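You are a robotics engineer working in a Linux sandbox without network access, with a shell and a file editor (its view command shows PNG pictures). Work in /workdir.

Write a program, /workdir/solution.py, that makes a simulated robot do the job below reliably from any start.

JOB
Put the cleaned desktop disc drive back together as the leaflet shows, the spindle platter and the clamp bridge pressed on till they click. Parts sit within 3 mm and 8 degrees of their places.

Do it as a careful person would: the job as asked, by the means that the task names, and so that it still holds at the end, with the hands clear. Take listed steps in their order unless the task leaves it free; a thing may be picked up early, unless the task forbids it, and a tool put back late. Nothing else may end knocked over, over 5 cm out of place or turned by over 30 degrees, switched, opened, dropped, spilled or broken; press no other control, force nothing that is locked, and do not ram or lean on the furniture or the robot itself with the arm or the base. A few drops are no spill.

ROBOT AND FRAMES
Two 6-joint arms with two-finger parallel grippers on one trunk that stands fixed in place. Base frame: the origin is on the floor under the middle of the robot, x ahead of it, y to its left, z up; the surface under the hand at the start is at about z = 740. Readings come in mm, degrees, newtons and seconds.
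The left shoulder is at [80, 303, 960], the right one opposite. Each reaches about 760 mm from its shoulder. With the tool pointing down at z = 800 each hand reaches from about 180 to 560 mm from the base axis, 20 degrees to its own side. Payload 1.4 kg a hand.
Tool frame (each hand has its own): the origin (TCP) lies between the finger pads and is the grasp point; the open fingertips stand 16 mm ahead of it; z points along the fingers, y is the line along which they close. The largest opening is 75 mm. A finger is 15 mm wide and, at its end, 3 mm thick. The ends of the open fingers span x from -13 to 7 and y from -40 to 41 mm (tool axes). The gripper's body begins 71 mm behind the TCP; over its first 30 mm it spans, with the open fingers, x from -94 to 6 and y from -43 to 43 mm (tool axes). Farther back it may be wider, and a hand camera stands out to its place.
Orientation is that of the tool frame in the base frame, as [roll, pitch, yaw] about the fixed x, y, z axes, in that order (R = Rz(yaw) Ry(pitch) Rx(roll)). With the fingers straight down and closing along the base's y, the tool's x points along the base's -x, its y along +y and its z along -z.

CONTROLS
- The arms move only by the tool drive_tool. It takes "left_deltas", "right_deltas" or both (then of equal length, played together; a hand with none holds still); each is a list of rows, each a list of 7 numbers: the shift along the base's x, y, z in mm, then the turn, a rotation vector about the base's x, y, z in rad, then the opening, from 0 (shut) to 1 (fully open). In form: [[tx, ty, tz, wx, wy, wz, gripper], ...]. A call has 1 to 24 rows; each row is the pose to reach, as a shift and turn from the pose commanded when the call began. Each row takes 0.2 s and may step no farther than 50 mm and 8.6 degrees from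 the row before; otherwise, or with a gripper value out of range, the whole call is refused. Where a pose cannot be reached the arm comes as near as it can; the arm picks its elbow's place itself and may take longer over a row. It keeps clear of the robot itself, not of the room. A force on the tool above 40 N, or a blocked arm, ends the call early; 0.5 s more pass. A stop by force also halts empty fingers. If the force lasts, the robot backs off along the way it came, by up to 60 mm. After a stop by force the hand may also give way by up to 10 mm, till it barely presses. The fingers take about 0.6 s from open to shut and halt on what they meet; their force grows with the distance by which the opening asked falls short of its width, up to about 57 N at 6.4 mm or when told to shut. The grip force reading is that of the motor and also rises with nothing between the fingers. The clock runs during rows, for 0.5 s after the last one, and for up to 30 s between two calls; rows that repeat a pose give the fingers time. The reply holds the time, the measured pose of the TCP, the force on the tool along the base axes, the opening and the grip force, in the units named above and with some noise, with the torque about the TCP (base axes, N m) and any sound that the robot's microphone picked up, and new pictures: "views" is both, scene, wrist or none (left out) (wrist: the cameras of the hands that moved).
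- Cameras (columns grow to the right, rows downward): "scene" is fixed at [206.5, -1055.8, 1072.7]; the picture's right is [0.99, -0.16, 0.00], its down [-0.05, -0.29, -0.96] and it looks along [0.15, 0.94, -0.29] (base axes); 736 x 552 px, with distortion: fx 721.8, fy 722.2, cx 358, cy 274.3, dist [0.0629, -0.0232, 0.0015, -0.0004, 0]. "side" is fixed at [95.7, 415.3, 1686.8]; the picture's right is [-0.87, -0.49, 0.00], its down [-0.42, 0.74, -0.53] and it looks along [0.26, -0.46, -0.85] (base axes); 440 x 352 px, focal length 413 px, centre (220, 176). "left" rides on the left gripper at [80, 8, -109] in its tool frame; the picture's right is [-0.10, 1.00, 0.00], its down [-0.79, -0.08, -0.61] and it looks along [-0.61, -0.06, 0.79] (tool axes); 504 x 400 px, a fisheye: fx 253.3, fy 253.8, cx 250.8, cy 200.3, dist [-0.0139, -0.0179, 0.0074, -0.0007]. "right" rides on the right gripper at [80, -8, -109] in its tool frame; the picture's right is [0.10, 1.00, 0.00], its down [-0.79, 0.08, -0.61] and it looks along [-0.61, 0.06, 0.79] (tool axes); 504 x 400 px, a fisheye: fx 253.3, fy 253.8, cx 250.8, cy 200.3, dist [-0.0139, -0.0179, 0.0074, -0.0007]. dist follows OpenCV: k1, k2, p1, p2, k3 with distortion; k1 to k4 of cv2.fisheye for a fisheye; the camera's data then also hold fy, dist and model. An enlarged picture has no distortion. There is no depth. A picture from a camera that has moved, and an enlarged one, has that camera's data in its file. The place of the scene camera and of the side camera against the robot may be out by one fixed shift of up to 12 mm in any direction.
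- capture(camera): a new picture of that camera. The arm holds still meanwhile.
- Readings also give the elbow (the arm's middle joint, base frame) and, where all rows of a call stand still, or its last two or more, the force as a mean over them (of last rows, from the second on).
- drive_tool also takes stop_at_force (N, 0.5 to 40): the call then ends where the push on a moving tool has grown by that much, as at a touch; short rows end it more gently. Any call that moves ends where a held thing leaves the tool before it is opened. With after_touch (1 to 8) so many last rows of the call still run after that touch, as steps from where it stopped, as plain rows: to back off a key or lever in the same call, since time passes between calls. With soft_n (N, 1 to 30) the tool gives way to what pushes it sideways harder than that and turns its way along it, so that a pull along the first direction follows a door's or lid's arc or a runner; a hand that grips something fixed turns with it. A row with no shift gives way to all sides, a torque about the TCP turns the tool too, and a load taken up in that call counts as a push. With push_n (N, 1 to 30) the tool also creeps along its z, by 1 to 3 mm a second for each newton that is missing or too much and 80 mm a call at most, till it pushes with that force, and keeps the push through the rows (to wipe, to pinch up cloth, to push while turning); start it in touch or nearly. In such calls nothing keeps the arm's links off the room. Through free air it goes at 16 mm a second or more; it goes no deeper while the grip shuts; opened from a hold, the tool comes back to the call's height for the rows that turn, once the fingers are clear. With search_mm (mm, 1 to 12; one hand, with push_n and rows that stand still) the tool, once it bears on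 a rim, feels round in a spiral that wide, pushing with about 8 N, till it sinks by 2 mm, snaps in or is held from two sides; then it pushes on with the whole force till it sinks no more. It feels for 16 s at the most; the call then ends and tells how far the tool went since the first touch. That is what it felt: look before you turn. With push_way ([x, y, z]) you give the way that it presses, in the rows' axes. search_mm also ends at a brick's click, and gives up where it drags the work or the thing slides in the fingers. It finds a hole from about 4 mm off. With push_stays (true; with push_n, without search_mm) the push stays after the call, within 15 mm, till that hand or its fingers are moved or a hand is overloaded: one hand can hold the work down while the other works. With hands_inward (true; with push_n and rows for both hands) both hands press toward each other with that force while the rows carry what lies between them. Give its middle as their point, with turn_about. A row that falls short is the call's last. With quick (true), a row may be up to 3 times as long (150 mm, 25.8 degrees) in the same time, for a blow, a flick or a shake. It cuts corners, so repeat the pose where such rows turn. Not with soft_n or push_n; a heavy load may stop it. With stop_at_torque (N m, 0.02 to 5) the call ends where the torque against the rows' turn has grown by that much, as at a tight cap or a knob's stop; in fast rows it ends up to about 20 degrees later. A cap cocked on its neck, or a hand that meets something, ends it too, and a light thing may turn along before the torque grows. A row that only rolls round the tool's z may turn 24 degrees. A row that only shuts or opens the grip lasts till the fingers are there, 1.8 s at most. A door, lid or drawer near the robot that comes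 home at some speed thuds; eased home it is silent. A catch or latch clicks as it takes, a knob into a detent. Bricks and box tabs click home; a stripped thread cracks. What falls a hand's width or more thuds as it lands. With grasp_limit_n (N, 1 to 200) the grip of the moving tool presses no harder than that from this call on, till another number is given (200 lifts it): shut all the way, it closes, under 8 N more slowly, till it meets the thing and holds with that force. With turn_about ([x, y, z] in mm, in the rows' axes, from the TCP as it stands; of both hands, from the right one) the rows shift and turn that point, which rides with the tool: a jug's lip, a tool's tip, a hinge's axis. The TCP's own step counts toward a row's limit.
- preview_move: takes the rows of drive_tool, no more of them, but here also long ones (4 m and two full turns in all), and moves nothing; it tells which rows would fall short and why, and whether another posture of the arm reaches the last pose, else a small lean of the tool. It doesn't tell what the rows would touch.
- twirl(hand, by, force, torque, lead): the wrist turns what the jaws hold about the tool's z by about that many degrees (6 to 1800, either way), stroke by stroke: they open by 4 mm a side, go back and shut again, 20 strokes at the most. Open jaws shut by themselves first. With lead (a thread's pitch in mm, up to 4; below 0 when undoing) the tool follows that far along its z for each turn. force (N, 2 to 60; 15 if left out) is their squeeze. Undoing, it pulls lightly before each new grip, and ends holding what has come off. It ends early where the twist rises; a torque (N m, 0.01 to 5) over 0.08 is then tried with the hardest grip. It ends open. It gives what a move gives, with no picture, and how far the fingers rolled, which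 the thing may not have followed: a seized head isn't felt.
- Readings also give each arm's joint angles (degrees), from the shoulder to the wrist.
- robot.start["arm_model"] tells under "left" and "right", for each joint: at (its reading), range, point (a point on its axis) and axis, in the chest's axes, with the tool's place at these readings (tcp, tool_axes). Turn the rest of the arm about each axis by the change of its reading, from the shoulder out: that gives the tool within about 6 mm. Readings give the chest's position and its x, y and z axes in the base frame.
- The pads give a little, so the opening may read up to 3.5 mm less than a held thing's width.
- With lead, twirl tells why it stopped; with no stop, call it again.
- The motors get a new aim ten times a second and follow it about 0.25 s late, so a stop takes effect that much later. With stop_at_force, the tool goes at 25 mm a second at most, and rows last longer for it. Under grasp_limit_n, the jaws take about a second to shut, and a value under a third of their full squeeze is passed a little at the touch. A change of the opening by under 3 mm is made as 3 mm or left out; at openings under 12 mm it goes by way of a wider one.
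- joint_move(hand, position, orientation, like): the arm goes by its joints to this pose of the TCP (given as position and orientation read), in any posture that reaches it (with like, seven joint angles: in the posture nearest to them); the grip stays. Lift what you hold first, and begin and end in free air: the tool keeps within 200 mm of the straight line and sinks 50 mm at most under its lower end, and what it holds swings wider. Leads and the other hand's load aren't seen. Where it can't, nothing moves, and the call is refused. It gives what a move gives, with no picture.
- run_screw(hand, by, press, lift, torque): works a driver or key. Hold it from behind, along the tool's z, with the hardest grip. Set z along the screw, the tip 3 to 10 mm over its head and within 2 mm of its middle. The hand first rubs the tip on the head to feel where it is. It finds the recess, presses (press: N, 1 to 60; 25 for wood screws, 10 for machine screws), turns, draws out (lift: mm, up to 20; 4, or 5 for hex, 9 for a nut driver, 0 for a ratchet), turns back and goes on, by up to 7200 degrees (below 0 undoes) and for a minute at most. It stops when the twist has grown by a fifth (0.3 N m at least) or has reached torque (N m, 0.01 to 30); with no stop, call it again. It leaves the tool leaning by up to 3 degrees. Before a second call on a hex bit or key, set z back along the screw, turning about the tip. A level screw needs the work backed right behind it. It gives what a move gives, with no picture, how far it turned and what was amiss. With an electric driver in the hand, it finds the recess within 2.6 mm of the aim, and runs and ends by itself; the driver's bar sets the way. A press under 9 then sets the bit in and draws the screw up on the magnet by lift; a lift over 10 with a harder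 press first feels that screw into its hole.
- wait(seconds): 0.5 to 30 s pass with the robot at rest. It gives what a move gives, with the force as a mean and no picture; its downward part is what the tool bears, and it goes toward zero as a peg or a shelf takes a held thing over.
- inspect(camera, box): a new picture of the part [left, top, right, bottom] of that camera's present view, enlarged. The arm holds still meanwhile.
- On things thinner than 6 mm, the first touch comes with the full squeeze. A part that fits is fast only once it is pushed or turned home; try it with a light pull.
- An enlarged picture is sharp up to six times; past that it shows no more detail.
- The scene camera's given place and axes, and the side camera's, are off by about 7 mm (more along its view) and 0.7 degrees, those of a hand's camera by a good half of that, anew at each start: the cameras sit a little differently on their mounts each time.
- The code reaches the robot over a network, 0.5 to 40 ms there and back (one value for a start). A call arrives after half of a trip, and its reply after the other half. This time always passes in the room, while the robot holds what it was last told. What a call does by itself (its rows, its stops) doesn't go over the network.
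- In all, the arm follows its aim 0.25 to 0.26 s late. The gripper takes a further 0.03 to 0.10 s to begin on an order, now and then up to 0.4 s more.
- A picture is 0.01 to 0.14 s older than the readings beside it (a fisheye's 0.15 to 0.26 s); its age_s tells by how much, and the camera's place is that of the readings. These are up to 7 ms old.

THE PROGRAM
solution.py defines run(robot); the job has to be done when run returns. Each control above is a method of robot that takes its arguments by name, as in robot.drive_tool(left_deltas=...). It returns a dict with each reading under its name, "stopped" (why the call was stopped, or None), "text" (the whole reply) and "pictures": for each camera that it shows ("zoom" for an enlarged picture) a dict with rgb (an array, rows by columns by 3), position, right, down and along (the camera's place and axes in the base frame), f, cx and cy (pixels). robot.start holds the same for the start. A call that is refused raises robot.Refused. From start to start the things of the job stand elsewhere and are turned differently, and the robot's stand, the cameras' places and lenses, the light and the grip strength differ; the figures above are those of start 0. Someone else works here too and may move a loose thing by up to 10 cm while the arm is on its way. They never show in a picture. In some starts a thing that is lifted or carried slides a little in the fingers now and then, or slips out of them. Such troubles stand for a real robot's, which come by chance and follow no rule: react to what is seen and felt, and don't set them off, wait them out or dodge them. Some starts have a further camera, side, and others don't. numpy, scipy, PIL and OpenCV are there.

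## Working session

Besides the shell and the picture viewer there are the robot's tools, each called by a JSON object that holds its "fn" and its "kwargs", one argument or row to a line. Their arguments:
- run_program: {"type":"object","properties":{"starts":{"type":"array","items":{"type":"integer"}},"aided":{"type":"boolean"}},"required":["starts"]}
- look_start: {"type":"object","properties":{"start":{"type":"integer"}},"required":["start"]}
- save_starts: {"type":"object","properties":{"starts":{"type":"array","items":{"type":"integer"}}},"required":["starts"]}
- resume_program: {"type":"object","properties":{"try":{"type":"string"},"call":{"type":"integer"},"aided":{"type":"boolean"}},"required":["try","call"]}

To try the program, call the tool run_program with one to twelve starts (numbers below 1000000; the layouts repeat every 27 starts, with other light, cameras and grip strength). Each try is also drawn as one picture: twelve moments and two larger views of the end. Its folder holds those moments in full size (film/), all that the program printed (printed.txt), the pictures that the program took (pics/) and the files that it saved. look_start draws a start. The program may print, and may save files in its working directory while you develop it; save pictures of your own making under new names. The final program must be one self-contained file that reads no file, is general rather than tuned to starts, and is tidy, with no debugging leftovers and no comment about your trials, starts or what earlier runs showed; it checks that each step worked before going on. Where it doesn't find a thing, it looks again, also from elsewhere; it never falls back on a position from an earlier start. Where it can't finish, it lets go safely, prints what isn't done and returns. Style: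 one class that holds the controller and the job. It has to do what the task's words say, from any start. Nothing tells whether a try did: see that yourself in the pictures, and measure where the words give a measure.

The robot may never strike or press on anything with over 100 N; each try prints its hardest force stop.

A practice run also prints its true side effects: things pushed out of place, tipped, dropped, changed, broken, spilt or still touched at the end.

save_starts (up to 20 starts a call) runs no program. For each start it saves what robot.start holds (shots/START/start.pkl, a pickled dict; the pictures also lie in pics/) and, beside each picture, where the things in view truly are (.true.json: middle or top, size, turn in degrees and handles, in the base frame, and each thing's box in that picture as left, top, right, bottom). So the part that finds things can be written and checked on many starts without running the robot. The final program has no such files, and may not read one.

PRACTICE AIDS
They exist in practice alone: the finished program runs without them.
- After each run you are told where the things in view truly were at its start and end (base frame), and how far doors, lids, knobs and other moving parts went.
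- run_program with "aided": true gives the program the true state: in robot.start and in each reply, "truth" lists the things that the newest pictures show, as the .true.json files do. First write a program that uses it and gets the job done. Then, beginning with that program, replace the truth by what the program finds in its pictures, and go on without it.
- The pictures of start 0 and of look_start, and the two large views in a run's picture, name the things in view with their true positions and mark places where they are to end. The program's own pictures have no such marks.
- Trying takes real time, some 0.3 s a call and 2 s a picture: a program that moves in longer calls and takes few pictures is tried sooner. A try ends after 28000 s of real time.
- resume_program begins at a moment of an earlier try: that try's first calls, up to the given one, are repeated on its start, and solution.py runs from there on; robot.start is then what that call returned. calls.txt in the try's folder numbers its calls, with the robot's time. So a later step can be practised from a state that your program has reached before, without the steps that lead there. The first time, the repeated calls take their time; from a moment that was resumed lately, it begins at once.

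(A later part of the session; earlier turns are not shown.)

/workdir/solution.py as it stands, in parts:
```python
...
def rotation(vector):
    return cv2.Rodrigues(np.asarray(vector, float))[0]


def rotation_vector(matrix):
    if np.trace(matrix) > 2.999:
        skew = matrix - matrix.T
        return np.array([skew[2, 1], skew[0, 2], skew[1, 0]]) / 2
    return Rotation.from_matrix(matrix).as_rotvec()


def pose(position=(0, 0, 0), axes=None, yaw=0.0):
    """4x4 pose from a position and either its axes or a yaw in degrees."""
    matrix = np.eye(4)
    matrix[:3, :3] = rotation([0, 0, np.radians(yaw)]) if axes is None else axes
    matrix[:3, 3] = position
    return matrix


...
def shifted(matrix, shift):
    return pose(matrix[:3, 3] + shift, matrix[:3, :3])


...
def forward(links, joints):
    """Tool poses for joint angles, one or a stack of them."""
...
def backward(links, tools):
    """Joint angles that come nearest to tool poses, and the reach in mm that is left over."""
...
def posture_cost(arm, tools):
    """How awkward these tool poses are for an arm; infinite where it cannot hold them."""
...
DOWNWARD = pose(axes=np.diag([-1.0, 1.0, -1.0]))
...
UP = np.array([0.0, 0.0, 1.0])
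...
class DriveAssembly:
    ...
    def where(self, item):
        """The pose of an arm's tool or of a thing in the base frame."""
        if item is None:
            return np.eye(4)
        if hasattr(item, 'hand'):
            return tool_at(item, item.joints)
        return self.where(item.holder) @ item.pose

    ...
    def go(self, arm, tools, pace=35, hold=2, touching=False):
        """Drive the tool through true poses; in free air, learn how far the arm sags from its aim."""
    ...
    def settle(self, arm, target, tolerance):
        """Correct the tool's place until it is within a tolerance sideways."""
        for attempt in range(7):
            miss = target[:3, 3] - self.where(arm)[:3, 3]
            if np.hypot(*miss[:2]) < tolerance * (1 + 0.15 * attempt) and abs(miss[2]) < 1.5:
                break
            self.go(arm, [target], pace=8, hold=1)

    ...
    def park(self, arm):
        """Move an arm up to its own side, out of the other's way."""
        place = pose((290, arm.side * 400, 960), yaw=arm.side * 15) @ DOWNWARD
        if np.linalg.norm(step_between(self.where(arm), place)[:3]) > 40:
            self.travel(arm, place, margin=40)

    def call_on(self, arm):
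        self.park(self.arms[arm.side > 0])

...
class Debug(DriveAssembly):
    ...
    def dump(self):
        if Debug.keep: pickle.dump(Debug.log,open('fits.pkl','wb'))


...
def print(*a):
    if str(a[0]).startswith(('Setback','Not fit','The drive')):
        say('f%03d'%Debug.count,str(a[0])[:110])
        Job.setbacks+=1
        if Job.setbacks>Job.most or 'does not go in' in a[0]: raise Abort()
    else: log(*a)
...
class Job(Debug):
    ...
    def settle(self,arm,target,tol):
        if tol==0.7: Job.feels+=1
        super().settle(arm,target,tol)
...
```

```bash
cd /workdir; cat src/j_handle.py src/k_job.py; cat dev/x9.py dev/debug.py dev/build.py dev/l.sh dev/m.sh dev/sub.py
```

```text
    # ------------------------------------------------------------ taking and putting down

    def lose(self, thing, why):
        thing.lost = True
        raise Setback(f'the {thing.kind.name} {why}')

    def sight(self, arm, thing, upset=ON_TABLE):
        """Look at a thing under the hand, from higher up if need be."""
        if not self.look(arm, thing, upset):
            self.rise(arm, 45)
            if not self.look(arm, thing, upset):
                self.lose(thing, 'is not where it should be')

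    def shut_on(self, arm, thing, grasp):
        """Shut the fingers on a thing; on a soft one, again and again until they hold it lightly."""
        self.set_fingers(arm, 0, thing.kind.squeeze)
        for _ in range(5):
            if thing.kind.soft and arm.width < grasp.width - 2.3:
                self.set_fingers(arm, grasp.width + 5)
                self.set_fingers(arm, 0, thing.kind.squeeze)

    def pick(self, arm, thing, grasp):
        """Take a thing up."""
        def target(height):
            return shifted(self.where(thing) @ grasp.tool, UP * height)

        clear, arm.opening = thing.kind.body.high[2] - grasp.level + 4, grasp.opening
        self.travel(arm, target(clear + 20))
        self.sight(arm, thing)
        self.go(arm, [target(clear + 1)], pace=10)
        if not self.look(arm, thing):
            self.rise(arm, 20)
            self.sight(arm, thing)
        self.settle(arm, target(clear), 1.5)
        self.go(arm, [target(0.5)], pace=5, hold=1)
        self.settle(arm, target(0), 2)
        self.forget_play(arm)
        holder, taken_at = thing.holder, self.where(arm)
        self.attach(thing, arm)
        self.loosen(thing, grasp.upset)
        self.shut_on(arm, thing, grasp)
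        arm.load, arm.hold = thing, grasp
        if abs(arm.width - grasp.width) < 4.5:
            self.rise(arm, 20, pace=6)
            if self.check_grip(arm):
                return
            self.go(arm, [taken_at], pace=5, touching=True)
        self.let_go(arm, holder, SLID)
        self.rise(arm, clear + 20)
        self.sight(arm, thing, SLID)
        raise Setback(f'the {thing.kind.name} was not gripped well')

    def check_grip(self, arm):
        """Measure how the held thing lies in the fingers, where it may slide or swivel; tells whether it showed."""
        thing = arm.load
        thing.body, pads = squashed(thing, arm.width), inverse(thing.pose) @ PADS
        slide = adjoint(pads) @ spread((1.2, 0.5, 1.2), (2, 7, 2)) @ adjoint(pads).T + spread((0, 0, 3), 0)
        view = self.zoom_on(arm, apply(self.where(thing), thing.body.points), 16)
        fits = [self.fit_item(arm, view, thing, slide)]
        if not fits[0] or fits[0].match < thing.kind.match + 0.1:
            fits += [self.fit_item(arm, view, thing, slide, pads @ turns_about(1, angle) @ inverse(pads))
                     for angle in np.radians([-24, -12, 12, 24])]
        found = max(filter(None, fits), key=lambda each: each.match, default=None)
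        if found:
            if self.surprise(arm, thing, found) > 3.5:
                self.loosen(thing, 3 * slide)
            self.absorb(arm, thing, found)
        return bool(found)

    def tool_for(self, thing, goal, grasp):
        """Where the tool must be for the thing that it holds to be at its goal."""
        if thing.kind.turns is None:
            twist = grasp.tool[:3, :3] @ thing.pose[:3, :3]
            goal = goal @ pose(yaw=np.degrees(np.arctan2(twist[1, 0] - twist[0, 1], twist[0, 0] + twist[1, 1])))
        return goal @ inverse(thing.pose)

    def can_hold(self, arm, tool):
        """Whether a loaded arm reaches a pose of its tool, and its gripper has room there."""
        gaps = self.gaps(apply(tool, gripper_points(round(arm.width))), TIGHT, [arm.load])
        return np.isfinite(posture_cost(arm, np.array([tool, shifted(tool, UP * HOVER)]))).all() and gaps.min() > -1.5

    def let_go(self, arm, holder, upset):
        """Open the fingers a little and leave the held thing to a new holder."""
        thing, arm.load = arm.load, None
        self.attach(thing, holder)
        self.loosen(thing, upset)
        thing.body = thing.kind.body
        self.set_fingers(arm, arm.width + 9)

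    def set_down(self, arm, thing, goal, grasp):
        """Stand the held thing on the table, aslant if the arm cannot level it."""
        def target(height):
            tool = self.tool_for(thing, goal, grasp)
            if not self.can_hold(arm, tool):
                tool = goal @ grasp.tool
                lowest = apply(tool, np.vstack([apply(thing.pose, thing.body.points), gripper_points(round(arm.width))]))
                height += TABLE_Z - lowest[:, 2].min()
            return shifted(tool, UP * height)

        self.travel(arm, target(18 + thing.body.radius / 5))
        self.check_grip(arm)
        self.go(arm, [target(18), target(5)], pace=5, hold=1)
        self.go(arm, [target(-2)], pace=2.5, hold=1, touching=True)
        self.bear(arm, arm.motors, 1 + 3 * (thing is self.chassis))
        self.let_go(arm, None, 0 * ON_TABLE)
        thing.pose = levelled(thing.pose, TABLE_Z)
        self.doubt[thing.block[2:5], :] = self.doubt[:, thing.block[2:5]] = 0
        self.loosen(thing, ON_TABLE)
        self.rise(arm, thing.body.high[2] - grasp.level + 24)
        self.sight(arm, thing)

    # ------------------------------------------------------------ fitting a part

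    def marks(self):
        """The chassis and the parts last fitted that tell how it is turned."""
        return [self.chassis] + [step.part for step in self.steps if step.part and step.kind.turns][-2:]

    def look_at_seat(self, arm, step):
        """Measure the drive around a step's seat, by what shows best first; tells whether any of it showed."""
        around = apply(self.where(step.base) @ step.seat, [(x, y, 5) for x in (-50, 50) for y in (-50, 50)])
        view, fits = self.zoom_on(arm, around), []
        for mark in self.marks():
            carry = adjoint(inverse(self.where(mark)) @ self.where(self.chassis))
            found = self.fit_item(arm, view, mark, carry @ ON_TABLE @ carry.T)
            if found and found.support > 80:
                fits.append((mark, found))
        fits.sort(key=lambda pair: (0.6 - pair[1].match) * min(pair[1].support, 300))
        for rank, (mark, found) in enumerate(fits):
            if self.surprise(arm, mark, found) > 4:
                if found.match < 0.8:
                    continue
                self.loosen(*((mark, NUDGED) if rank else (self.chassis, ON_TABLE)))
            self.absorb(arm, mark, found)
        return bool(fits)

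    def learn_seat(self, arm, step, tool):
        """Look at a seat with the empty hand, for a part so wide that it will hide most of the drive."""
        for mark in self.marks()[1:]:
            self.loosen(mark, NUDGED)
        for height in (60, 25):
            self.travel(arm, shifted(tool, UP * height))
            if not self.look_at_seat(arm, step):
                self.lose(self.chassis, 'is not where it should be')

    def click_home(self, arm):
        """Press the held thing down harder and harder until it clicks."""
        rest = arm.motors
        for force in range(8, 33, 3):
            if self.clicked or not self.bear(arm, rest, force):
                break

    def insert(self, arm, thing, step, turn, grasp):
        """Bring the held thing over its seat and let it down, feeling around if it does not go in."""
        def goal():
            return self.where(step.base) @ step.seat @ turn

        def target(height, aside=0):
            return shifted(self.tool_for(thing, goal(), grasp), UP * height + aside)

        def height():
            self.check_grip(arm)
            self.look_at_seat(arm, step)
            print('  offset', step_between(goal(), self.where(thing)) * [1, 1, 1, 57, 57, 57], self.reply[arm.hand + '_wrist_force'])
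            return self.where(thing)[2, 3] - goal()[2, 3]

        kind, entry, self.clicked = step.kind, step.kind.entry, False
        self.travel(arm, target(entry + 16 + thing.body.radius / 5))
        if not self.look_at_seat(arm, step):
            self.lose(self.chassis, 'is not where it should be')
        for aside in FEELERS @ pose(yaw=-np.degrees(arm.joints[0]))[:3, :3].T:
            if not (self.check_grip(arm) and self.can_hold(arm, target(0))):
                raise Setback(f'the {kind.name} has slid in the fingers')
            self.go(arm, [target(entry + 12, aside), target(entry + 4, aside)], pace=6)
            height()
            self.settle(arm, target(entry + 2.5, aside), 0.7)
            self.go(arm, [target(max(entry - 6.5, -2), aside)], pace=2, touching=True)
            if height() < entry - 2.5 or kind.clicks:
                self.go(arm, [target(-2, aside / 2)], pace=3, touching=True)
                self.bear(arm, arm.motors, 3.5)
                if kind.clicks:
                    self.click_home(arm)
                self.bear(arm, arm.motors, 1)
                if self.clicked if kind.clicks else height() < max(2.5, entry - 10):
                    return
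            self.go(arm, [shifted(self.where(arm), UP * (target(entry + 8)[2, 3] - self.where(arm)[2, 3]))], pace=4)
        raise Setback(f'the {kind.name} does not go in')

    def fit_part(self, arm, thing, step, goal, grasp):
        """Fit the held thing, let go of it and check that it has clicked home or is seen in its place."""
        turn = pose(yaw=yaw_of(inverse(self.where(step.base) @ step.seat) @ goal))
        self.insert(arm, thing, step, turn, grasp)
        self.let_go(arm, step.base, spread((1, 1, 2), 2))
        if step.kind.clicks:
            self.reset(thing, step.base, self.where(step.base) @ step.seat @ turn, NUDGED)
            step.part, thing.step = thing, step
        self.rise(arm, thing.body.high[2] - grasp.level + 22)
        self.look_at_seat(arm, step)
        if not step.part:
            self.sight(arm, thing, spread((2, 2, 4), 4))
            miss = step_between(step.seat @ turn, thing.pose)
            print('  seated', thing.kind.name, miss * [1, 1, 1, 57, 57, 57])
            if np.linalg.norm(miss[:3]) > 2.8 or np.degrees(np.linalg.norm(miss[3:6 if thing.kind.turns else 5])) > 6:
                raise Setback(f'the {thing.kind.name} does not sit in its place')
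            step.part, thing.step = thing, step

    # ------------------------------------------------------------ the job

    def carry_out(self, move):
        arm, thing = move.arm, move.thing
        self.call_on(arm)
        if arm.load is not thing:
            if move.step and thing.body.radius > 75:
                self.learn_seat(arm, move.step, move.goal @ move.give.tool)
            self.pick(arm, thing, move.take)
        if move.step:
            self.fit_part(arm, thing, move.step, move.goal, move.give)
        else:
            self.set_down(arm, thing, move.goal, move.give)

    def uncover(self, thing):
        """A transfer of a wide part that may be lying on a thing which is nowhere to be seen."""
        covers = [other for other in self.present() if other.holder is None and other.kind.rest
                  and np.linalg.norm((other.pose - self.where(thing))[:2, 3]) < other.body.radius + 20]
        return self.set_aside(covers[0], self.footprint(covers[0], WIDE)) if covers else None

    def next_move(self, step):
        """The next transfer towards a step, after finding what it needs."""
        spares = [thing for thing in self.things if thing.kind is step.kind and not thing.step]
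        if self.chassis.lost and not self.search(self.chassis, 12):
            return None
        for arm in self.arms:
            if arm.load:
                return self.set_aside(arm.load, False)
        if all(thing.lost for thing in spares) and not self.search(spares[0], 3):
            move = self.uncover(spares[0])
            if move or not self.search(spares[0], 12):
                return move
        move = None if self.sited else self.site_move()
        self.sited = move is None
        return move or self.step_move(step)

    def recover(self, lost_before):
        """After a setback, lift the hands clear and look for whatever has just gone missing."""
        for arm in self.arms:
            if self.where(arm)[2, 3] < TABLE_Z + 70:
                self.go(arm, [shifted(self.where(arm), UP * 35)], pace=8, touching=True)
        for thing in self.things:
            if thing.lost and thing not in lost_before:
                self.sited &= thing is not self.chassis
                self.attach(thing, None)
                self.search(thing, 5)

    def complete(self, step):
        """Work at a step until it is done or nothing more can be tried; tells whether it is done."""
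        setbacks, lost_before, move = 0, None, None
        for _ in range(30):
            try:
                if lost_before is not None:
                    self.recover(lost_before)
                lost_before = [thing for thing in self.things if thing.lost]
                move = self.next_move(step)
                if move is None:
                    self.sited = False
                    raise Setback(f'there is no way to go on with the {step.kind.name}')
                self.carry_out(move)
                lost_before = None
            except (Setback, self.robot.Refused) as setback:
                print(f'Setback: {setback}.')
                setbacks += 1 if move else 3
            if step.part or setbacks > 7:
                break
        return bool(step.part)

    def withdraw(self):
        """Put down whatever is still held, and take the hands away."""
        for arm in self.arms:
            with contextlib.suppress(Setback, self.robot.Refused):
                move = arm.load and self.set_aside(arm.load, False)
                if move:
                    self.carry_out(move)
            with contextlib.suppress(Setback, self.robot.Refused):
                self.park(arm)

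    def build(self):
        self.survey()
        for step in self.steps:
            if not self.complete(step):
                break
        self.withdraw()
        left = [step.kind.name for step in self.steps if not step.part]
        print('Not fitted: ' + ', '.join(left) + '.' if left else 'The drive is assembled.')


def run(robot):
    DriveAssembly(robot).build()
def show(m): return '%s %s%d w%d'%(m.thing.kind.name,m.arm.hand[0].upper(),m.take.tilt,m.take.width)+(' SEAT' if m.step else ' >(%d,%d,%d)'%(*m.goal[:2,3],yaw_of(m.goal)))+' [%.1f]'%m.cost
class Abort(BaseException): pass
def print(*a):
    if str(a[0]).startswith(('Setback','Not fit','The drive')):
        say('f%03d'%Debug.count,str(a[0])[:110])
        Job.setbacks+=1
        if Job.setbacks>Job.most or 'does not go in' in a[0]: raise Abort()
    else: log(*a)
import io
class _P(pickle.Pickler):
    def persistent_id(s,o): return 'Thing' if o is Thing else o.name if type(o) is Record and hasattr(o,'reliefs') else None
class _U(pickle.Unpickler):
    def persistent_load(s,p): return Thing if p=='Thing' else s.kinds[p]
class Job(Debug):
    moves=0; feels=0; setbacks=0; most=6
    def dump_state(self):
        with open('state%d.pkl'%Job.calls,'wb') as f: _P(f).dump({k:v for k,v in self.__dict__.items() if k not in('robot','reply','shots','kinds')})
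    def load_state(self,path):
        u=_U(open(path,'rb')); u.kinds=self.kinds; self.__dict__.update(u.load())
        for t in self.things: t.body=t.kind.body
    def next_move(self,step):
        if STATES: self.dump_state()
        return super().next_move(step)
    def carry_out(self,m):
        Job.moves+=1; log('==',show(m),'t=%.0f real %.0f call %d'%(self.reply['t'],time.time()-Debug.t0,Job.calls)); super().carry_out(m)
    def survey(self):
        super().survey(); self.draw_map(); log('lost',[t.kind.name for t in self.things if t.lost],'off',self.versus_truth())
    def pick(self,arm,th,g):
        super().pick(arm,th,g); log('  picked w %.1f F %.1f'%(arm.width,self.reply[arm.hand+'_grasp_force']),fmt(step_between(inverse(g.tool),th.pose)))
    def check_grip(self,arm):
        th=arm.load; b=th.pose; r=super().check_grip(arm); e=step_between(b,th.pose)
        if np.degrees(np.linalg.norm(e[3:5]))>4 or np.linalg.norm(e[:3])>3: log('  SLID',th.kind.name,fmt(e))
        return r
    def let_go(self,arm,holder,upset):
        if 'left the tool' in self.reply['text']: log('  SLIP',arm.load.kind.name,'at',self.where(arm.load)[:3,3])
        super().let_go(arm,holder,upset)
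    def bear(self,arm,rest,force):
        r=super().bear(arm,rest,force); log('  bear',force,self.reply[arm.hand+'_wrist_force'],self.where(arm)[:3,3]-tool_at(arm,rest)[:3,3]); return r
    def settle(self,arm,target,tol):
        if tol==0.7: Job.feels+=1
        super().settle(arm,target,tol)
class Counting:
    def __init__(s,r): s.r=r
    def __getattr__(s,n):
        a=getattr(s.r,n)
        if n in('drive_tool','inspect','capture','wait'):
            def f(**k): Job.calls+=1; return a(**k)
            return f
        return a
STATES=True
def run(robot):
    j=Job(Counting(robot))
    try: j.build()
    except Abort: pass
    finally: j.dump(); say('moves',Job.moves,'plunges',Job.feels,'real %.0f cpu %.0f'%(time.time()-Debug.t0,time.process_time()))
import time, pickle
np.set_printoptions(precision=1,suppress=True,linewidth=190)
NAMES={'drive chassis':'chassis','controller board':'board','rubber damper':'damper','motor deck':'deck','laser pickup':'pickup','large gear':'white gear','small gear':'red gear','medium gear':'yellow gear','disc loader':'loader','clamp disc':'clamp','spindle platter':'platter','clamp bridge':'bridge'}
def truth_pose(t):
    zc=t['centre'][2]-t['size'][2]/2 if t['tilt'] else t['foot_top_z'][0]
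    return pose([t['centre'][0],t['centre'][1],zc],yaw=t['yaw'])
def fmt(e): return '%s %s'%(e[:3],np.degrees(e[3:]))
_LOG=[]
def log(*a):
    if not _LOG: _LOG.append(open('log.txt','w'))
    _print(*a,file=_LOG[0],flush=True)
_print=print
def say(*a): log(*a); _print(*a)

_fit=fit; _last=[None]
def fit(*a,**k):
    _last[0]=_fit(*a,**k); return _last[0]
class Debug(DriveAssembly):
    count=0; verbose=True; log=[]; t0=time.time(); save=True; calls=0
    def fit_item(self,arm,view,item,*a,**k):
        expected,slope=self.sighting(arm,item)
        r=super().fit_item(arm,view,item,*a,**k); f=_last[0]; name='fingers' if item is arm else item.kind.name
        self.show(arm,view,name,f,'none' if not f else 'm=%.2f n=%d s=%.1f %s%s'%(f.match,f.support,self.surprise(arm,item,f),fmt(step_between(expected,f.place)),'' if r else ' REJECT'))
        if f and Debug.keep: Debug.log.append(dict(n=Debug.count,hand=arm.hand,name=name,joints=arm.joints,place=f.place,information=f.information,match=f.match,expected=expected,f=view.f,centre=view.centre,held=getattr(item,'holder',None) is arm,scene=[(t.kind.name,inverse(self.camera(arm))@self.where(t)) for t in self.things if t is not item and not t.lost],tool=inverse(self.camera(arm))@self.where(arm),width=arm.width,jpg=cv2.imencode('.jpg',view.image[...,::-1].astype(np.uint8),[1,95])[1]))
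        return r
    keep=False
    def show(self,arm,view,name,f,text):
        Debug.count+=1
        if Debug.save:
            im=(255*(view.image[...,::-1]/255)**.75).astype(np.uint8).copy()
            if f:
                for p,m,w in zip(project(view,apply(f.place,f.edges.points)),f.miss,f.weight):
                    cv2.circle(im,tuple(np.rint(p*16).astype(int)),14,(0,255,0) if abs(m)<1 and w>0.05*f.weight.max() else (0,0,255),-1,cv2.LINE_AA,4)
            cv2.imwrite('f%03d_%s.jpg'%(Debug.count,name.replace(' ','')),im,[1,85])
        if self.verbose: log('   f%03d %s %s'%(Debug.count,arm.hand[0],name),text)
    def note(self,arm,view,thing,f):
        self.show(arm,view,thing.kind.name,f,'spot none' if not f else 'spot %s m=%.2f n=%d at %s'%('NEW' if thing.lost else 's=%.1f'%self.surprise(arm,thing,f),f.match,f.support,(self.camera(arm)@f.place)[:3,3]))
    entries=[]
    def enter(self,arm,thing,f):
        Debug.entries.append((arm.hand,arm.joints,self.things.index(thing),dict(place=f.place,information=f.information,pull=f.pull,bias=f.bias,match=f.match))); super().enter(arm,thing,f)
    def absorb(self,arm,item,f):
        if item is arm: Debug.entries.append((arm.hand,arm.joints,-1,dict(place=f.place,information=f.information,pull=f.pull,bias=f.bias,match=f.match)))
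        super().absorb(arm,item,f)
    def versus_truth(self):
        out=[]
        for t in self.robot.start.get('truth',[]):
            if t['name'] in NAMES:
                c=[x for x in self.named(NAMES[t['name']]) if not x.lost]; T=truth_pose(t)
                x=min(c,key=lambda x:np.linalg.norm(self.where(x)[:2,3]-T[:2,3]),default=None)
                if x is None: out.append(NAMES[t['name']]+' LOST'); continue
                d=self.where(x)[:3,3]-T[:3,3]; dy=(yaw_of(self.where(x))-t['yaw']+90*len(x.kind.turns or 'ab'))%180-90*len(x.kind.turns or 'ab') if 0 else ((yaw_of(self.where(x))-t['yaw']+180/len(x.kind.turns))%(360/len(x.kind.turns))-180/len(x.kind.turns) if x.kind.turns else 0)
                log('  truth',x.kind.name,d,'%.1f'%dy,'tilt %.1f/%s'%(tilt_of(self.where(x)),t['tilt']))
                if np.abs(d).max()>20 or abs(d[2])>4 or abs(dy)>4: out.append('%s %s %.0f'%(x.kind.name,d,dy))
        return out[:3]
    def send(self,arm,readings,*a,**k):
        r=super().send(arm,readings,*a,**k)
        extra=[l for l in self.reply['text'].split('\n') if not l.startswith(('left_','right_','chest','t:','left joints allow','right joints allow','stops so far','stopped in'))]
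        if extra or not r: log('   !',self.reply['stopped'],extra)
        return r
    def from_truth(self,truth=None):
        for t in truth or self.robot.start['truth']:
            if t['name'] in NAMES:
                x=next(x for x in self.named(NAMES[t['name']]) if x.lost); x.lost=False
                self.reset(x,None,truth_pose(t),spread((.5,.5,.3),(.3,.3,.5)) if not t['tilt'] else spread(3,6))
    def draw_map(self,name='map.png'):
        I=np.zeros((*self.bare.shape,3),np.uint8); I[self.bare]=(150,120,85); I[...,2]=np.maximum(I[...,2],np.minimum(255,(self.tall>0)*(100+self.tall/2)))
        for t in self.present(): I[self.footprint(t,TIGHT)]=t.kind.body.colours[0 if t.kind.name not in ('chassis',) and 'gear' not in t.kind.name else 1][::-1]
        cv2.imwrite(name,I[::-1,::-1])
    def state(self):
        return pickle.dumps({k:v for k,v in self.__dict__.items() if k not in('robot','reply')})
    def named(self,name): return [t for t in self.things if t.kind.name==name]
    def dump(self):
        if Debug.keep: pickle.dump(Debug.log,open('fits.pkl','wb'))
import sys,glob
src=''.join(open(f).read() for f in sorted(glob.glob('/workdir/src/[a-z]_*.py')))
for extra in sys.argv[1:]: src+='\n\n'+open('/workdir/dev/'+extra+'.py').read()
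open('/workdir/solution.py','w').write(src); compile(src,'solution.py','exec'); print(len(src.splitlines()),'lines')
#!/bin/bash
# l.sh RUN_startS : events only
grep -n -E "^==|picked|   !|Setback|seated|offset|SLI" /workdir/runs/$1/log.txt | cut -c1-${2:-150}
#!/bin/bash
# m.sh run cols size n1 n2 ...
d=$(ls -d /workdir/runs/$1_start* 2>/dev/null | head -1); [ -d /workdir/runs/$1 ] && d=/workdir/runs/$1; c=$2; s=$3; shift 3; fs=""
for n in "$@"; do fs="$fs $(ls $d/f$(printf %03d $n)_*.jpg)"; done
python3 /workdir/dev/montage.py /workdir/view/a.png $c $s $s $fs
def _p(p): return '/workdir/'+(p if '/' in p else 'src/'+p+'.py')
def sub(p,a,b,n=1):
    p=_p(p); s=open(p).read(); assert a in s,(p,a); open(p,'w').write(s.replace(a,b,n))
def cut(p,a,b,new):
    p=_p(p); s=open(p).read(); i=s.index(a); k=s.index(b,i) if b else len(s); open(p,'w').write(s[:i]+new+s[k:])
```

```bash
cd /workdir; dev/l.sh 027_start12 140 | head -150
```

```text
95:== board R28 w26 SEAT [3.2] t=63 real 157 call 96
99:  picked w 24.8 F 55.9 [ 0.   0.7 -0.6] [0.  0.1 0.1]
104:  offset [ 3.6 -1.6  9.1 -0.3 -0.2 -0.3] [-1.1, -0.4, -0.2]
107:  offset [ 0.1 -0.1  0.5  0.  -0.  -0. ] [-0.4, -0.7, -0.6]
112:  offset [ 0.1 -0.1  0.2 -0.1 -0.   0. ] [-0.1, 0.3, 1.0]
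115:  seated board [ 0.1 -0.5  0.5 -0.3 -0.   0.1]
116:== damper R20 w13 SEAT [2.5] t=104 real 202 call 128
120:  picked w 10.8 F 6.2 [ 0.3 -0.2  1.3] [-0.2 -0.1  0.3]
127:  offset [  2.5  -1.   17.7  -0.    0.2 107.3] [-0.3, 0.5, 1.2]
131:  offset [  0.1  -0.2   9.1  -0.1   0.1 107.5] [-1.3, -1.0, -0.4]
137:  offset [  0.2  -0.5   0.2   0.5  -0.3 107.6] [1.3, 0.3, 1.1]
141:  seated damper [  0.2  -0.5   0.3   0.3  -0.4 107.6]
142:== damper R-10 w13 SEAT [1.2] t=136 real 247 call 159
146:  picked w 11.8 F 2.9 [ 1.  -0.4  0.4] [-0.  -0.1  0. ]
153:  offset [   1.3    3.2   24.1    0.     0.5 -119.7] [-0.4, 0.6, 0.4]
157:  offset [  -0.     2.9   17.4   -0.     0.4 -119.2] [0.7, 0.7, 3.0]
162:  offset [  -1.5   -0.4   22.5   -0.2    0.3 -119.2] [-0.5, -0.4, -0.5]
166:  offset [  -0.1    0.6   13.8   -0.3   -0.3 -119.4] [0.3, 0.0, 1.0]
172:  offset [  -0.2    0.3    0.2   -0.3   -0.3 -119.5] [2.2, 0.8, 1.4]
176:  seated damper [  -0.4    0.2    0.2   -0.4   -0.  -119.5]
177:== damper R20 w13 SEAT [1.7] t=183 real 315 call 205
181:  SLID damper [0.5 0.3 4.1] [ 0.7  0.  -0. ]
182:  picked w 10.3 F 6.9 [1.5 0.  3.1] [0.6 0.1 0.2]
189:  offset [  2.7   0.5  20.5   0.2   0.  167. ] [-0.1, 0.4, 0.1]
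193:  offset [ -0.    2.6  18.7   0.4  -0.3 167.3] [-0.3, 0.3, 5.1]
198:  offset [ -1.9   2.5  25.8   0.6  -0.8 167.3] [0.9, 0.1, 1.0]
202:  offset [ -1.    1.   18.7   0.2  -0.3 167.2] [-0.8, 0.0, 5.2]
207:  offset [ -0.1   2.1  26.    0.6  -0.6 167. ] [-0.7, 0.2, -0.2]
211:  offset [  0.8  -0.3   9.4  -0.   -0.3 167.1] [-0.4, 0.1, 0.4]
217:  offset [  1.5  -0.    1.3  -0.8   0.  167.3] [-0.6, 0.0, 1.5]
221:  seated damper [  0.8   0.1   0.7   0.2  -0.  167.3]
222:== damper R28 w13 SEAT [2.1] t=250 real 418 call 266
226:f169 Setback: the damper was not gripped well.
227:== damper R28 w13 SEAT [2.1] t=282 real 445 call 287
231:  picked w 11.2 F 3.6 [-0.7 -0.1 -0.9] [ 0.  0. -0.]
238:  offset [ -0.7  -0.1  19.2  -0.1   0.5 167. ] [-0.3, -0.5, 0.7]
242:  offset [ -0.3   2.3  17.5   0.4  -0.7 166.8] [-0.6, 0.0, 4.3]
247:  offset [  0.3   0.6  22.8  -0.   -0.1 167.3] [-0.3, 0.3, 1.1]
251:  offset [ -0.7   3.2  17.6   0.3  -0.4 167.3] [-0.7, -0.1, 4.2]
256:  offset [  0.3   2.   26.7   0.2  -1.1 167.4] [0.1, -0.9, 0.8]
260:  offset [ -0.5   0.   13.6   0.4  -0.2 167.2] [0.2, -0.7, 1.3]
270:  offset [  0.4  -0.    0.2  -0.1   0.  167.2] [-1.0, -0.7, 3.2]
275:  seated damper [  0.5  -0.1   0.1  -0.2  -0.1 167.2]
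276:== yellow gear R0 w13 SEAT [0.0] t=340 real 528 call 346
280:  picked w 11.8 F 22.8 [1.8 0.4 1.1] [-0.1 -0.3 -0.3]
295:  offset [-0.4 -2.5 23.5 -0.3  0.1 95.3] [0.2, 0.6, 0.2]
299:  offset [ 0.5  0.1 12.4 -0.2  0.1 95.2] [0.1, 0.5, -0.1]
305:  offset [-0.2 -0.1  1.9 -0.4  0.2 95.4] [0.0, 0.2, 0.8]
309:  seated yellow gear [ 0.1 -0.2  1.  -0.   0.1 95.4]
310:== red gear R20 w13 SEAT [0.9] t=371 real 582 call 375
314:f235 Setback: the red gear was not gripped well.
315:== red gear R20 w13 SEAT [0.9] t=387 real 594 call 387
319:  picked w 11.8 F 21.2 [ 0.   0.  -0.4] [-0.  -0.3 -0. ]
326:  offset [  4.4  -1.7  19.6  -0.5   0.4 142.8] [-0.6, 0.1, 1.1]
330:  offset [  0.3  -0.   11.4  -0.   -0.3 143.1] [0.2, -0.1, 0.0]
336:  offset [  0.4   0.1   0.1   0.3  -0.5 143.2] [0.4, 0.5, 1.5]
340:  seated red gear [  0.4   0.1   0.2  -0.1  -0.1 143.1]
341:== white gear R0 w13 SEAT [0.0] t=414 real 637 call 414
345:  picked w 11.8 F 23.2 [-0.1 -0.1 -0.4] [-0.1  0.   0. ]
360:  offset [  2.6  -1.4  21.7  -0.4  -0.2 107.6] [-1.8, -0.4, 0.7]
364:  offset [ -0.2   2.1  18.5   0.6  -0.5 107.6] [-0.1, 0.1, 3.1]
377:  offset [ -2.3  -0.3  24.5   0.4  -0.1 107.5] [0.2, -0.1, 0.7]
381:  offset [  0.6  -0.6  11.7  -0.    0.  107.4] [0.8, 0.2, 1.1]
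391:  offset [  0.6  -0.7   0.6   0.1   0.  107.3] [1.4, -0.3, 1.1]
395:  seated white gear [  0.5  -0.7   0.8  -0.1   0.  107.3]
396:== deck R10 w26 >(380,-242,0) [4.8] t=458 real 705 call 455
400:  picked w 24.9 F 55.7 [-0.1 -1.1 -0. ] [0.4 0.1 0.1]
404:== deck R10 w26 SEAT [0.6] t=484 real 728 call 473
408:  picked w 24.9 F 55.6 [-0.1  0.8  0. ] [0.1 0.2 0.5]
419:  offset [-1.9 -3.2 14.4 -0.2 -0.1 -0.1] [1.1, 0.1, -1.3]
427:  offset [ 0.1 -0.6  2.9 -0.1 -0.  -0. ] [0.7, -0.6, 0.3]
437:  offset [-0.1  0.2  1.1 -0.2 -0.2 -0. ] [-0.7, -0.9, 0.3]
441:  seated deck [-0.1  0.6  0.4  0.3 -0.  -0. ]
442:== platter R0 w28 SEAT [0.2] t=521 real 773 call 504
446:  picked w 26.7 F 56.1 [ 0.4 -0.3  0.9] [-0.3 -0.5 -0. ]
459:  offset [  -0.4    0.6   13.5   -0.7    0.6 -143.7] [0.4, -0.6, 0.2]
468:  offset [   0.1    2.8    5.7    0.3    0.7 -143.3] [1.0, 0.7, 4.3]
478:   ! stopped in row 3 (right hand): the arm was blocked; the commanded pose is now the measured one []
494:  offset [  -0.6   -1.5    5.8   -0.6   -0.9 -143.1] [-1.8, -0.3, 0.3]
503:  offset [  -1.2    2.     5.8    0.5    0.6 -143.1] [0.8, 0.4, 3.1]
513:   ! stopped in row 3 (right hand): the arm was blocked; the commanded pose is now the measured one []
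529:  offset [  -0.1   -1.9    5.8   -0.5   -0.7 -143.5] [-2.8, -1.3, 0.8]
534:  offset [   0.1   -0.1    1.3   -0.     0.  -143.5] [-0.2, 0.1, -0.2]
538:   ! None ['heard: snap']
544:== pickup R20 w44 SEAT [1.9] t=613 real 886 call 587
547:f399 Setback: the pickup is not where it should be.
551:== pickup R20 w44 SEAT [2.0] t=624 real 899 call 596
555:  picked w 42.8 F 55.8 [-0.   0.2  2.4] [-0.2 -0.3  0.2]
564:  offset [ 3.5  0.   7.7 -0.2 -0.1 -0.2] [-1.1, 0.5, -0.9]
569:  offset [-0.5 -0.3 -0.4  0.2  0.  -0. ] [-0.9, -0.4, 1.9]
576:  offset [-0.3 -0.8 -0.3 -0.5 -0.1  0.1] [-1.9, -0.9, 0.6]
581:  seated pickup [-0.3 -0.8 -0.7 -0.6 -0.   0.1]
582:== loader R20 w55 SEAT [3.5] t=658 real 935 call 626
592:  picked w 54.0 F 56.1 [-1.2  0.1 -0. ] [ 0.2  0.3 -0. ]
609:  offset [ 0.7  0.2 10.5 -0.4 -0.6  0. ] [0.1, -0.7, 0.9]
614:  offset [ 0.5  1.1  8.5  0.2  0.3 -0.1] [-0.1, -0.1, 1.5]
628:  offset [ 1.3  0.8 15.5  0.2  0.  -0.2] [0.4, -0.1, -0.7]
633:  offset [-0.4  1.5  8.1  0.3 -0.  -0.1] [-1.0, -1.1, 3.2]
647:  offset [-1.5  1.4 21.1  0.5  0.3  0. ] [-0.8, 0.9, -0.3]
656:  offset [ 0.9 -1.6  1.6 -0.2  0.1  0. ] [-0.4, 0.7, -0.8]
667:  offset [ 0.   0.4  1.2 -0.1 -0.1 -0.1] [-1.1, -0.4, 1.9]
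672:  seated loader [-0.   0.4  0.8  0.2  0.1 -0. ]
673:== bridge L10 w40 >(290,-132,80) [3.8] t=724 real 1008 call 683
677:  picked w 39.0 F 55.9 [-0.4 -0.1 -0.9] [0.2 0.2 0.2]
681:== bridge R0 w40 SEAT [0.4] t=754 real 1029 call 702
695:  picked w 39.4 F 55.8 [-0.8  0.1  0.3] [ 0.1 -0.  -0.5]
708:  offset [ 1.3  1.1 11.3  0.  -0.2  0.1] [-0.3, 0.7, -0.2]
713:  offset [ 0.8 -2.   7.6 -0.3 -0.3 -0. ] [-0.3, 0.8, 2.4]
730:  offset [ 0.3 -2.4 12.4 -0.3 -0.4  0.1] [0.0, 0.4, -0.8]
735:  offset [-1.3 -0.3  2.4  0.   0.1 -0.1] [-1.2, -0.2, -0.3]
742:   ! None ['heard: snap']
748:== clamp R10 w33 SEAT [0.2] t=831 real 1119 call 765
752:  picked w 31.5 F 56.4 [-0.1 -0.7  1.4] [-3.2 -1.4  0.1]
761:  offset [   2.8    4.1   11.    -0.3    1.4 -107.1] [-0.6, -0.8, -0.4]
766:  offset [  -1.1    0.1    2.4    0.3   -0.4 -107.5] [-0.1, -0.2, 1.1]
773:  offset [  -1.     0.3    2.6    0.1   -0.4 -107.5] [0.2, 0.8, 0.8]
779:  offset [   0.6   -0.    11.6   -0.1   -0.3 -107.2] [-0.3, -0.4, -0.5]
784:  offset [  -0.7    0.8    2.2    0.2    0.4 -107.3] [0.4, 0.6, 2.8]
791:  offset [  -0.9    0.9    2.4    0.1    0.4 -107.4] [0.3, -0.1, 0.5]
796:  seated clamp [  -0.4    0.9    0.2   -0.3   -0.2 -107.5]
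```

View /workdir/view/a.png

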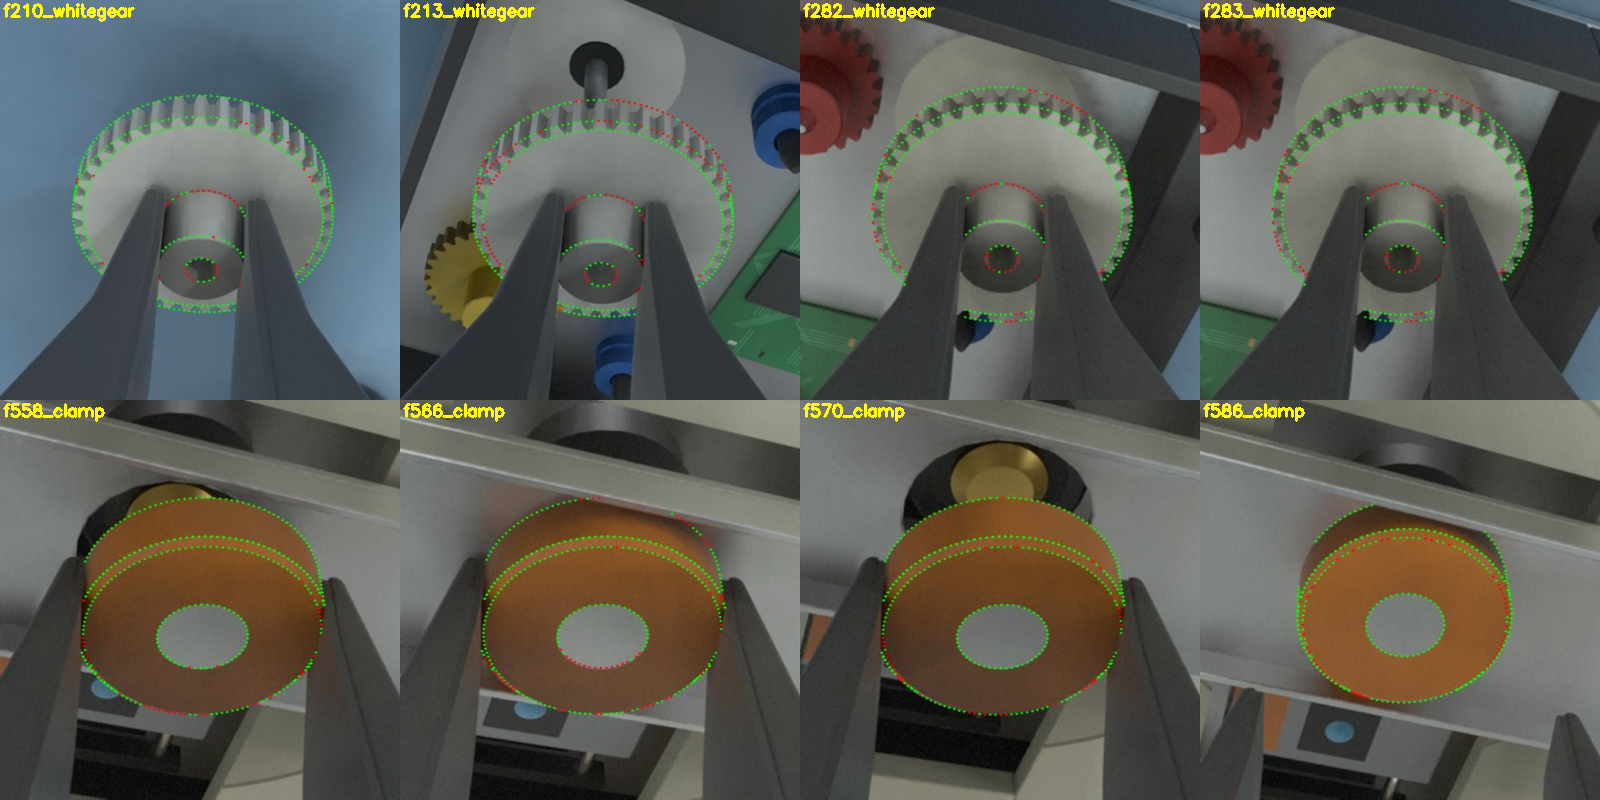

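```bash
cd /workdir; dev/l.sh 027_start26 260 | tail -22; ls runs/027_start26 | grep -v '^f[0-9]' | head -30; tail -n 12 runs/027_start26/calls.txt | cut -c1-300; grep -n -A3 -B3 "not gripped" runs/027_start12/log.txt | cut -c1-200; cat dev/x10.py | head -40
```

```text
197:  offset [-1.8  2.8 20.1  0.4 -0.1 35.7] [-1.2, -1.1, 0.8]
201:  offset [-0.5  0.3 13.6  0.3 -0.1 35.7] [0.1, 0.4, 0.2]
207:  offset [-0.6  0.1  0.3  0.   0.1 35.7] [1.2, 0.4, 2.1]
211:  seated damper [-0.5  0.   0.7 -0.   0.1 35.7]
212:== damper R10 w13 SEAT [0.3] t=257 real 417 call 254
214:   ! None ["right hand out of reach, approached as far as the arm can: row 3 (row 3: the arm would meet the robot's body; short by 3.0 mm and 0.0 degrees)"]
215:f158 Setback: the right arm was stopped (out of reach).
216:== damper R10 w13 SEAT [0.3] t=266 real 423 call 258
218:   ! None ["right hand out of reach, approached as far as the arm can: row 2 (row 2: the arm would meet the robot's body; short by 3.0 mm and 0.0 degrees)"]
219:f159 Setback: the right arm was stopped (out of reach).
220:== damper R10 w13 SEAT [0.3] t=271 real 427 call 262
222:   ! None ["right hand out of reach, approached as far as the arm can: row 2 (row 2: the arm would meet the robot's body; short by 3.0 mm and 0.0 degrees)"]
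223:f160 Setback: the right arm was stopped (out of reach).
224:== damper R10 w13 SEAT [0.3] t=276 real 431 call 266
226:   ! None ["right hand out of reach, approached as far as the arm can: row 2 (row 2: the arm would meet the robot's body; short by 4.0 mm and 0.0 degrees)"]
227:f161 Setback: the right arm was stopped (out of reach).
228:== damper R10 w13 SEAT [0.3] t=280 real 436 call 270
230:   ! None ["right hand out of reach, approached as far as the arm can: row 2 (row 2: the arm would meet the robot's body; short by 4.0 mm and 0.0 degrees)"]
231:f162 Setback: the right arm was stopped (out of reach).
232:== damper R10 w13 SEAT [0.3] t=285 real 440 call 274
234:   ! None ["right hand out of reach, approached as far as the arm can: row 2 (row 2: the arm would meet the robot's body; short by 3.0 mm and 0.0 degrees)"]
235:f163 Setback: the right arm was stopped (out of reach).
calls.txt
film
film.png
log.txt
map.png
pics
printed.txt
solution.py
state110.pkl
state139.pkl
state171.pkl
state199.pkl
state219.pkl
state254.pkl
state258.pkl
state262.pkl
state266.pkl
state270.pkl
state274.pkl
state93.pkl
266 275.5 s drive_tool
267 277.3 s drive_tool
268 277.3 s inspect
269 278.3 s drive_tool
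270 280.3 s drive_tool
271 282.0 s drive_tool
272 282.0 s inspect
273 283.1 s drive_tool
274 285.0 s drive_tool
275 286.8 s drive_tool
276 286.8 s inspect
277 287.8 s drive_tool
223-   f167 r damper m=0.96 n=176 s=0.7 [-0.4 -0.2 -0.7] [ 0.  -0.3  0. ]
224-   f168 r damper m=0.98 n=196 s=0.7 [-0.   0.1 -0. ] [ 0.  -0.4 -0. ]
225-   f169 r damper m=0.95 n=169 s=3.1 [ 8.   1.8 -6. ] [-0.1  0.   1.1]
226:f169 Setback: the damper was not gripped well.
227-== damper R28 w13 SEAT [2.1] t=282 real 445 call 287
228-   f170 r damper m=0.96 n=176 s=1.8 [ 2.4  0.1 -2.7] [-0.2 -0.1 -0. ]
229-   f171 r damper m=0.96 n=191 s=1.2 [ 1.4 -0.  -1.2] [ 0.2 -0.2 -0. ]
--
311-   f233 r red gear m=0.84 n=341 s=0.7 [0.3 1.  0.7] [-0.2  0.2  0. ]
312-   f234 r red gear m=0.81 n=379 s=1.9 [-1.  -1.3  0.2] [-0.3  0.2 -0. ]
313-   f235 r red gear m=0.83 n=321 s=0.7 [-0.3 -0.6  2.4] [-0.  0. -0.]
314:f235 Setback: the red gear was not gripped well.
315-== red gear R20 w13 SEAT [0.9] t=387 real 594 call 387
316-   f236 r red gear m=0.84 n=346 s=1.1 [-0.8  0.5  0.3] [-0.  0.  0.]
317-   f237 r red gear m=0.79 n=376 s=0.3 [-0.4  0.3  0.5] [-0.  0.  0.]
def run(robot):
    j=Debug(robot); j.from_truth(); j.bare[:]=True
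    for arm in j.arms: j.look_at_fingers(arm)
    def shut(arm,opening,limit,hold):
        arm.opening=opening
        j.reply=robot.drive_tool(**{arm.hand+'_deltas':[[0,0,0,0,0,0,opening/75]]*hold},grasp_limit_n=limit)
        arm.width=j.reply[arm.hand+'_grip_width']
        return 'w%.1f F%.1f%s'%(arm.width,j.reply[arm.hand+'_grasp_force'],' LEFT' if j.reply['stopped'] else '')
    ds=sorted(j.named('damper'),key=lambda t:j.grasp_costs(t).min())[:2]
    gs=sorted([t for t in j.things if 'gear' in t.kind.name],key=lambda t:j.grasp_costs(t).min())[:1]
    plan=[(ds[i%2],lim,0) for i,lim in enumerate([(11,6,11),(11,200,11),(0,6,11.3)]*5)]
    for th,lim,dz in plan:
      try:
        c=j.grasp_costs(th); a,g=np.unravel_index(c.argmin(),c.shape); arm=j.arms[a]; grasp=th.kind.grasps[g]; j.call_on(arm)
        target=lambda h: shifted(j.where(th)@grasp.tool,UP*(h+dz))
        clear,arm.opening=th.kind.body.high[2]-grasp.level+4,grasp.opening
        j.travel(arm,target(clear+20)); j.sight(arm,th,SLID); j.go(arm,[target(clear+1)],pace=10); j.look(arm,th)
        j.settle(arm,target(clear),1.5); j.go(arm,[target(.5)],pace=5,hold=1); j.settle(arm,target(0),2)
        j.look(arm,th); before=step_between(j.where(th)@grasp.tool,j.where(arm))
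        at=j.where(arm); j.attach(th,arm); j.loosen(th,grasp.upset)
        t0=j.reply['t']; s1=shut(arm,lim[0],lim[1],1); t1=j.reply['t']; s2=shut(arm,lim[2],lim[1],3)
        arm.load,th.body=th,squashed(th,arm.width)
        j.rise(arm,20,pace=6); w=arm.width; ok=j.look(arm,th,SLID)
        tr=[t for t in robot.capture(camera=arm.hand)['truth'] if NAMES.get(t['name'])==th.kind.name]
        tr=min(tr,key=lambda t:np.linalg.norm(np.array(t['centre'])-j.where(arm)[:3,3]))
        say('f%d'%Debug.count,lim,s1,'%.1fs'%(t1-t0),s2,'w%.1f'%w,ok,'z',tr['centre'][2],'tilt',tr['tilt'])
        j.go(arm,[shifted(at,UP*1)],pace=5,touching=True); j.let_go(arm,None,SLID); shut(arm,grasp.opening,200,3)
        j.rise(arm,clear+20); j.reset(th,None,levelled(j.where(th),TABLE_Z),spread((2,2,.3),(.3,.3,0)))
      except Setback as e:
        say('SETBACK',e); 
        if th.lost:
            tr=[t for t in robot.capture(camera='scene')['truth'] if NAMES.get(t['name'])==th.kind.name and all(np.linalg.norm(j.where(o)[:2,3]-t['centre'][:2])>8 for o in j.named(th.kind.name) if o is not th)]
            j.reset(th,None,truth_pose(tr[0]),spread((2,2,.3),(.3,.3,0))); th.lost=False
```

```bash
cd /workdir; cat > dev/x11.py <<'EOF'
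def run(robot):
    j=Debug(robot); rng=np.random.default_rng(1); out=[]; raw=[]
    import re
    for arm in j.arms: j.park(arm)
    # body limit
    body=[]
    for arm in j.arms[1:]:
      for tilt,yaw in [(0,0),(10,0),(20,0),(35,0),(10,40),(10,-40),(25,40),(25,-40),(0,70),(0,-70),(-10,0)]:
        for y in (0,80,160,240,320,400):
          for z in (760,860):
            origin=forward(arm.links,arm.aim); xs=np.arange(400,160,-12)
            tools=[pose((x,arm.side*y,z),yaw=yaw)@pose(axes=rotation([0,-np.radians(tilt),0]))@DOWNWARD for x in xs]
            rows=[[*(s[:3,3]-origin[:3,3]).tolist(),*rotation_vector(s[:3,:3]@origin[:3,:3].T).tolist(),1] for s in tools]
            try: t=robot.preview_move(**{arm.hand+'_deltas':rows})['text']
            except robot.Refused as e: t='REF '+str(e)
            body.append((tilt,yaw,y,z,t,backward(arm.links,np.array(tools))[0],np.array(tools)))
    pickle.dump((body,j.arms[1].links),open('body.pkl','wb'))
    send=j.send
    def logged(arm,readings,*a,**k):
        a0=arm.aim; m0=arm.motors; r=send(arm,readings,*a,**k); raw.append((arm.hand,a0,m0,backward(arm.links,np.array(readings))[0],arm.motors)); return r
    j.send=logged
    for n in range(18):
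        arm=j.arms[n%2]; j.call_on(arm)
        while True:
            tilt=rng.choice([0,10,20,30]); r=rng.uniform(280,440)+3.5*tilt; az=rng.uniform(-35,15)*arm.side
            T=pose((60+r*np.cos(np.radians(az)),arm.side*300+r*np.sin(np.radians(az)),830),yaw=az+rng.uniform(-30,30))@pose(axes=rotation([0,-np.radians(tilt),0]))@DOWNWARD
            if posture_cost(arm,T)<1: break
        tg=lambda h: shifted(T,UP*h)
        def err(): return (j.where(arm)[:3,3]-T[:3,3])@pose(yaw=-np.degrees(arm.joints[0]))[:3,:3]
        for mode in rng.permutation(['A','B','C','D']):
            tr=[]
            j.go(arm,[shifted(T,np.r_[rng.normal(0,25,2),50]),tg(18)])
            if mode=='A':
                j.go(arm,[tg(12),tg(4)],pace=6); j.settle(arm,tg(2.5),.7); tr.append(err()); j.go(arm,[tg(-6.5)],pace=2,touching=True); tr.append(err())
            else:
                j.go(arm,[tg(12),tg(9)],pace=6); tr.append(err())
                step={'B':1.5,'C':2.5,'D':1.5}[mode]; h=7.5; waits=0
                while h>-3.1:
                    if mode=='D':
                        e=j.where(arm)[:3,3]-T[:3,3]
                        j.go(arm,[shifted(T,np.r_[.45*e[:2],h])],pace=8,hold=1)
                    else: j.go(arm,[tg(h)],pace=8,hold=1)
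                    tr.append(err()); h-=step
            out.append((n,mode,tilt,r,np.array(tr)))
    pickle.dump((out,raw,[a.links for a in j.arms]),open('glide.pkl','wb'))
    for mode in 'ABCD':
        e=np.array([t[-1,:2] if mode=='A' else t[np.abs(t[:,2]+1).argmin(),:2] for n,m,ti,r,t in out if m==mode])
        print(mode,'mean %.2f %.2f sd %.2f %.2f max %.1f'%(*e.mean(0),*e.std(0),np.linalg.norm(e,axis=1).max()))
EOF
export OMP_NUM_THREADS=1 OPENBLAS_NUM_THREADS=1; cp solution.py /tmp/sol_x9.py; python3 dev/build.py debug x11
```

```text
1960 lines
```

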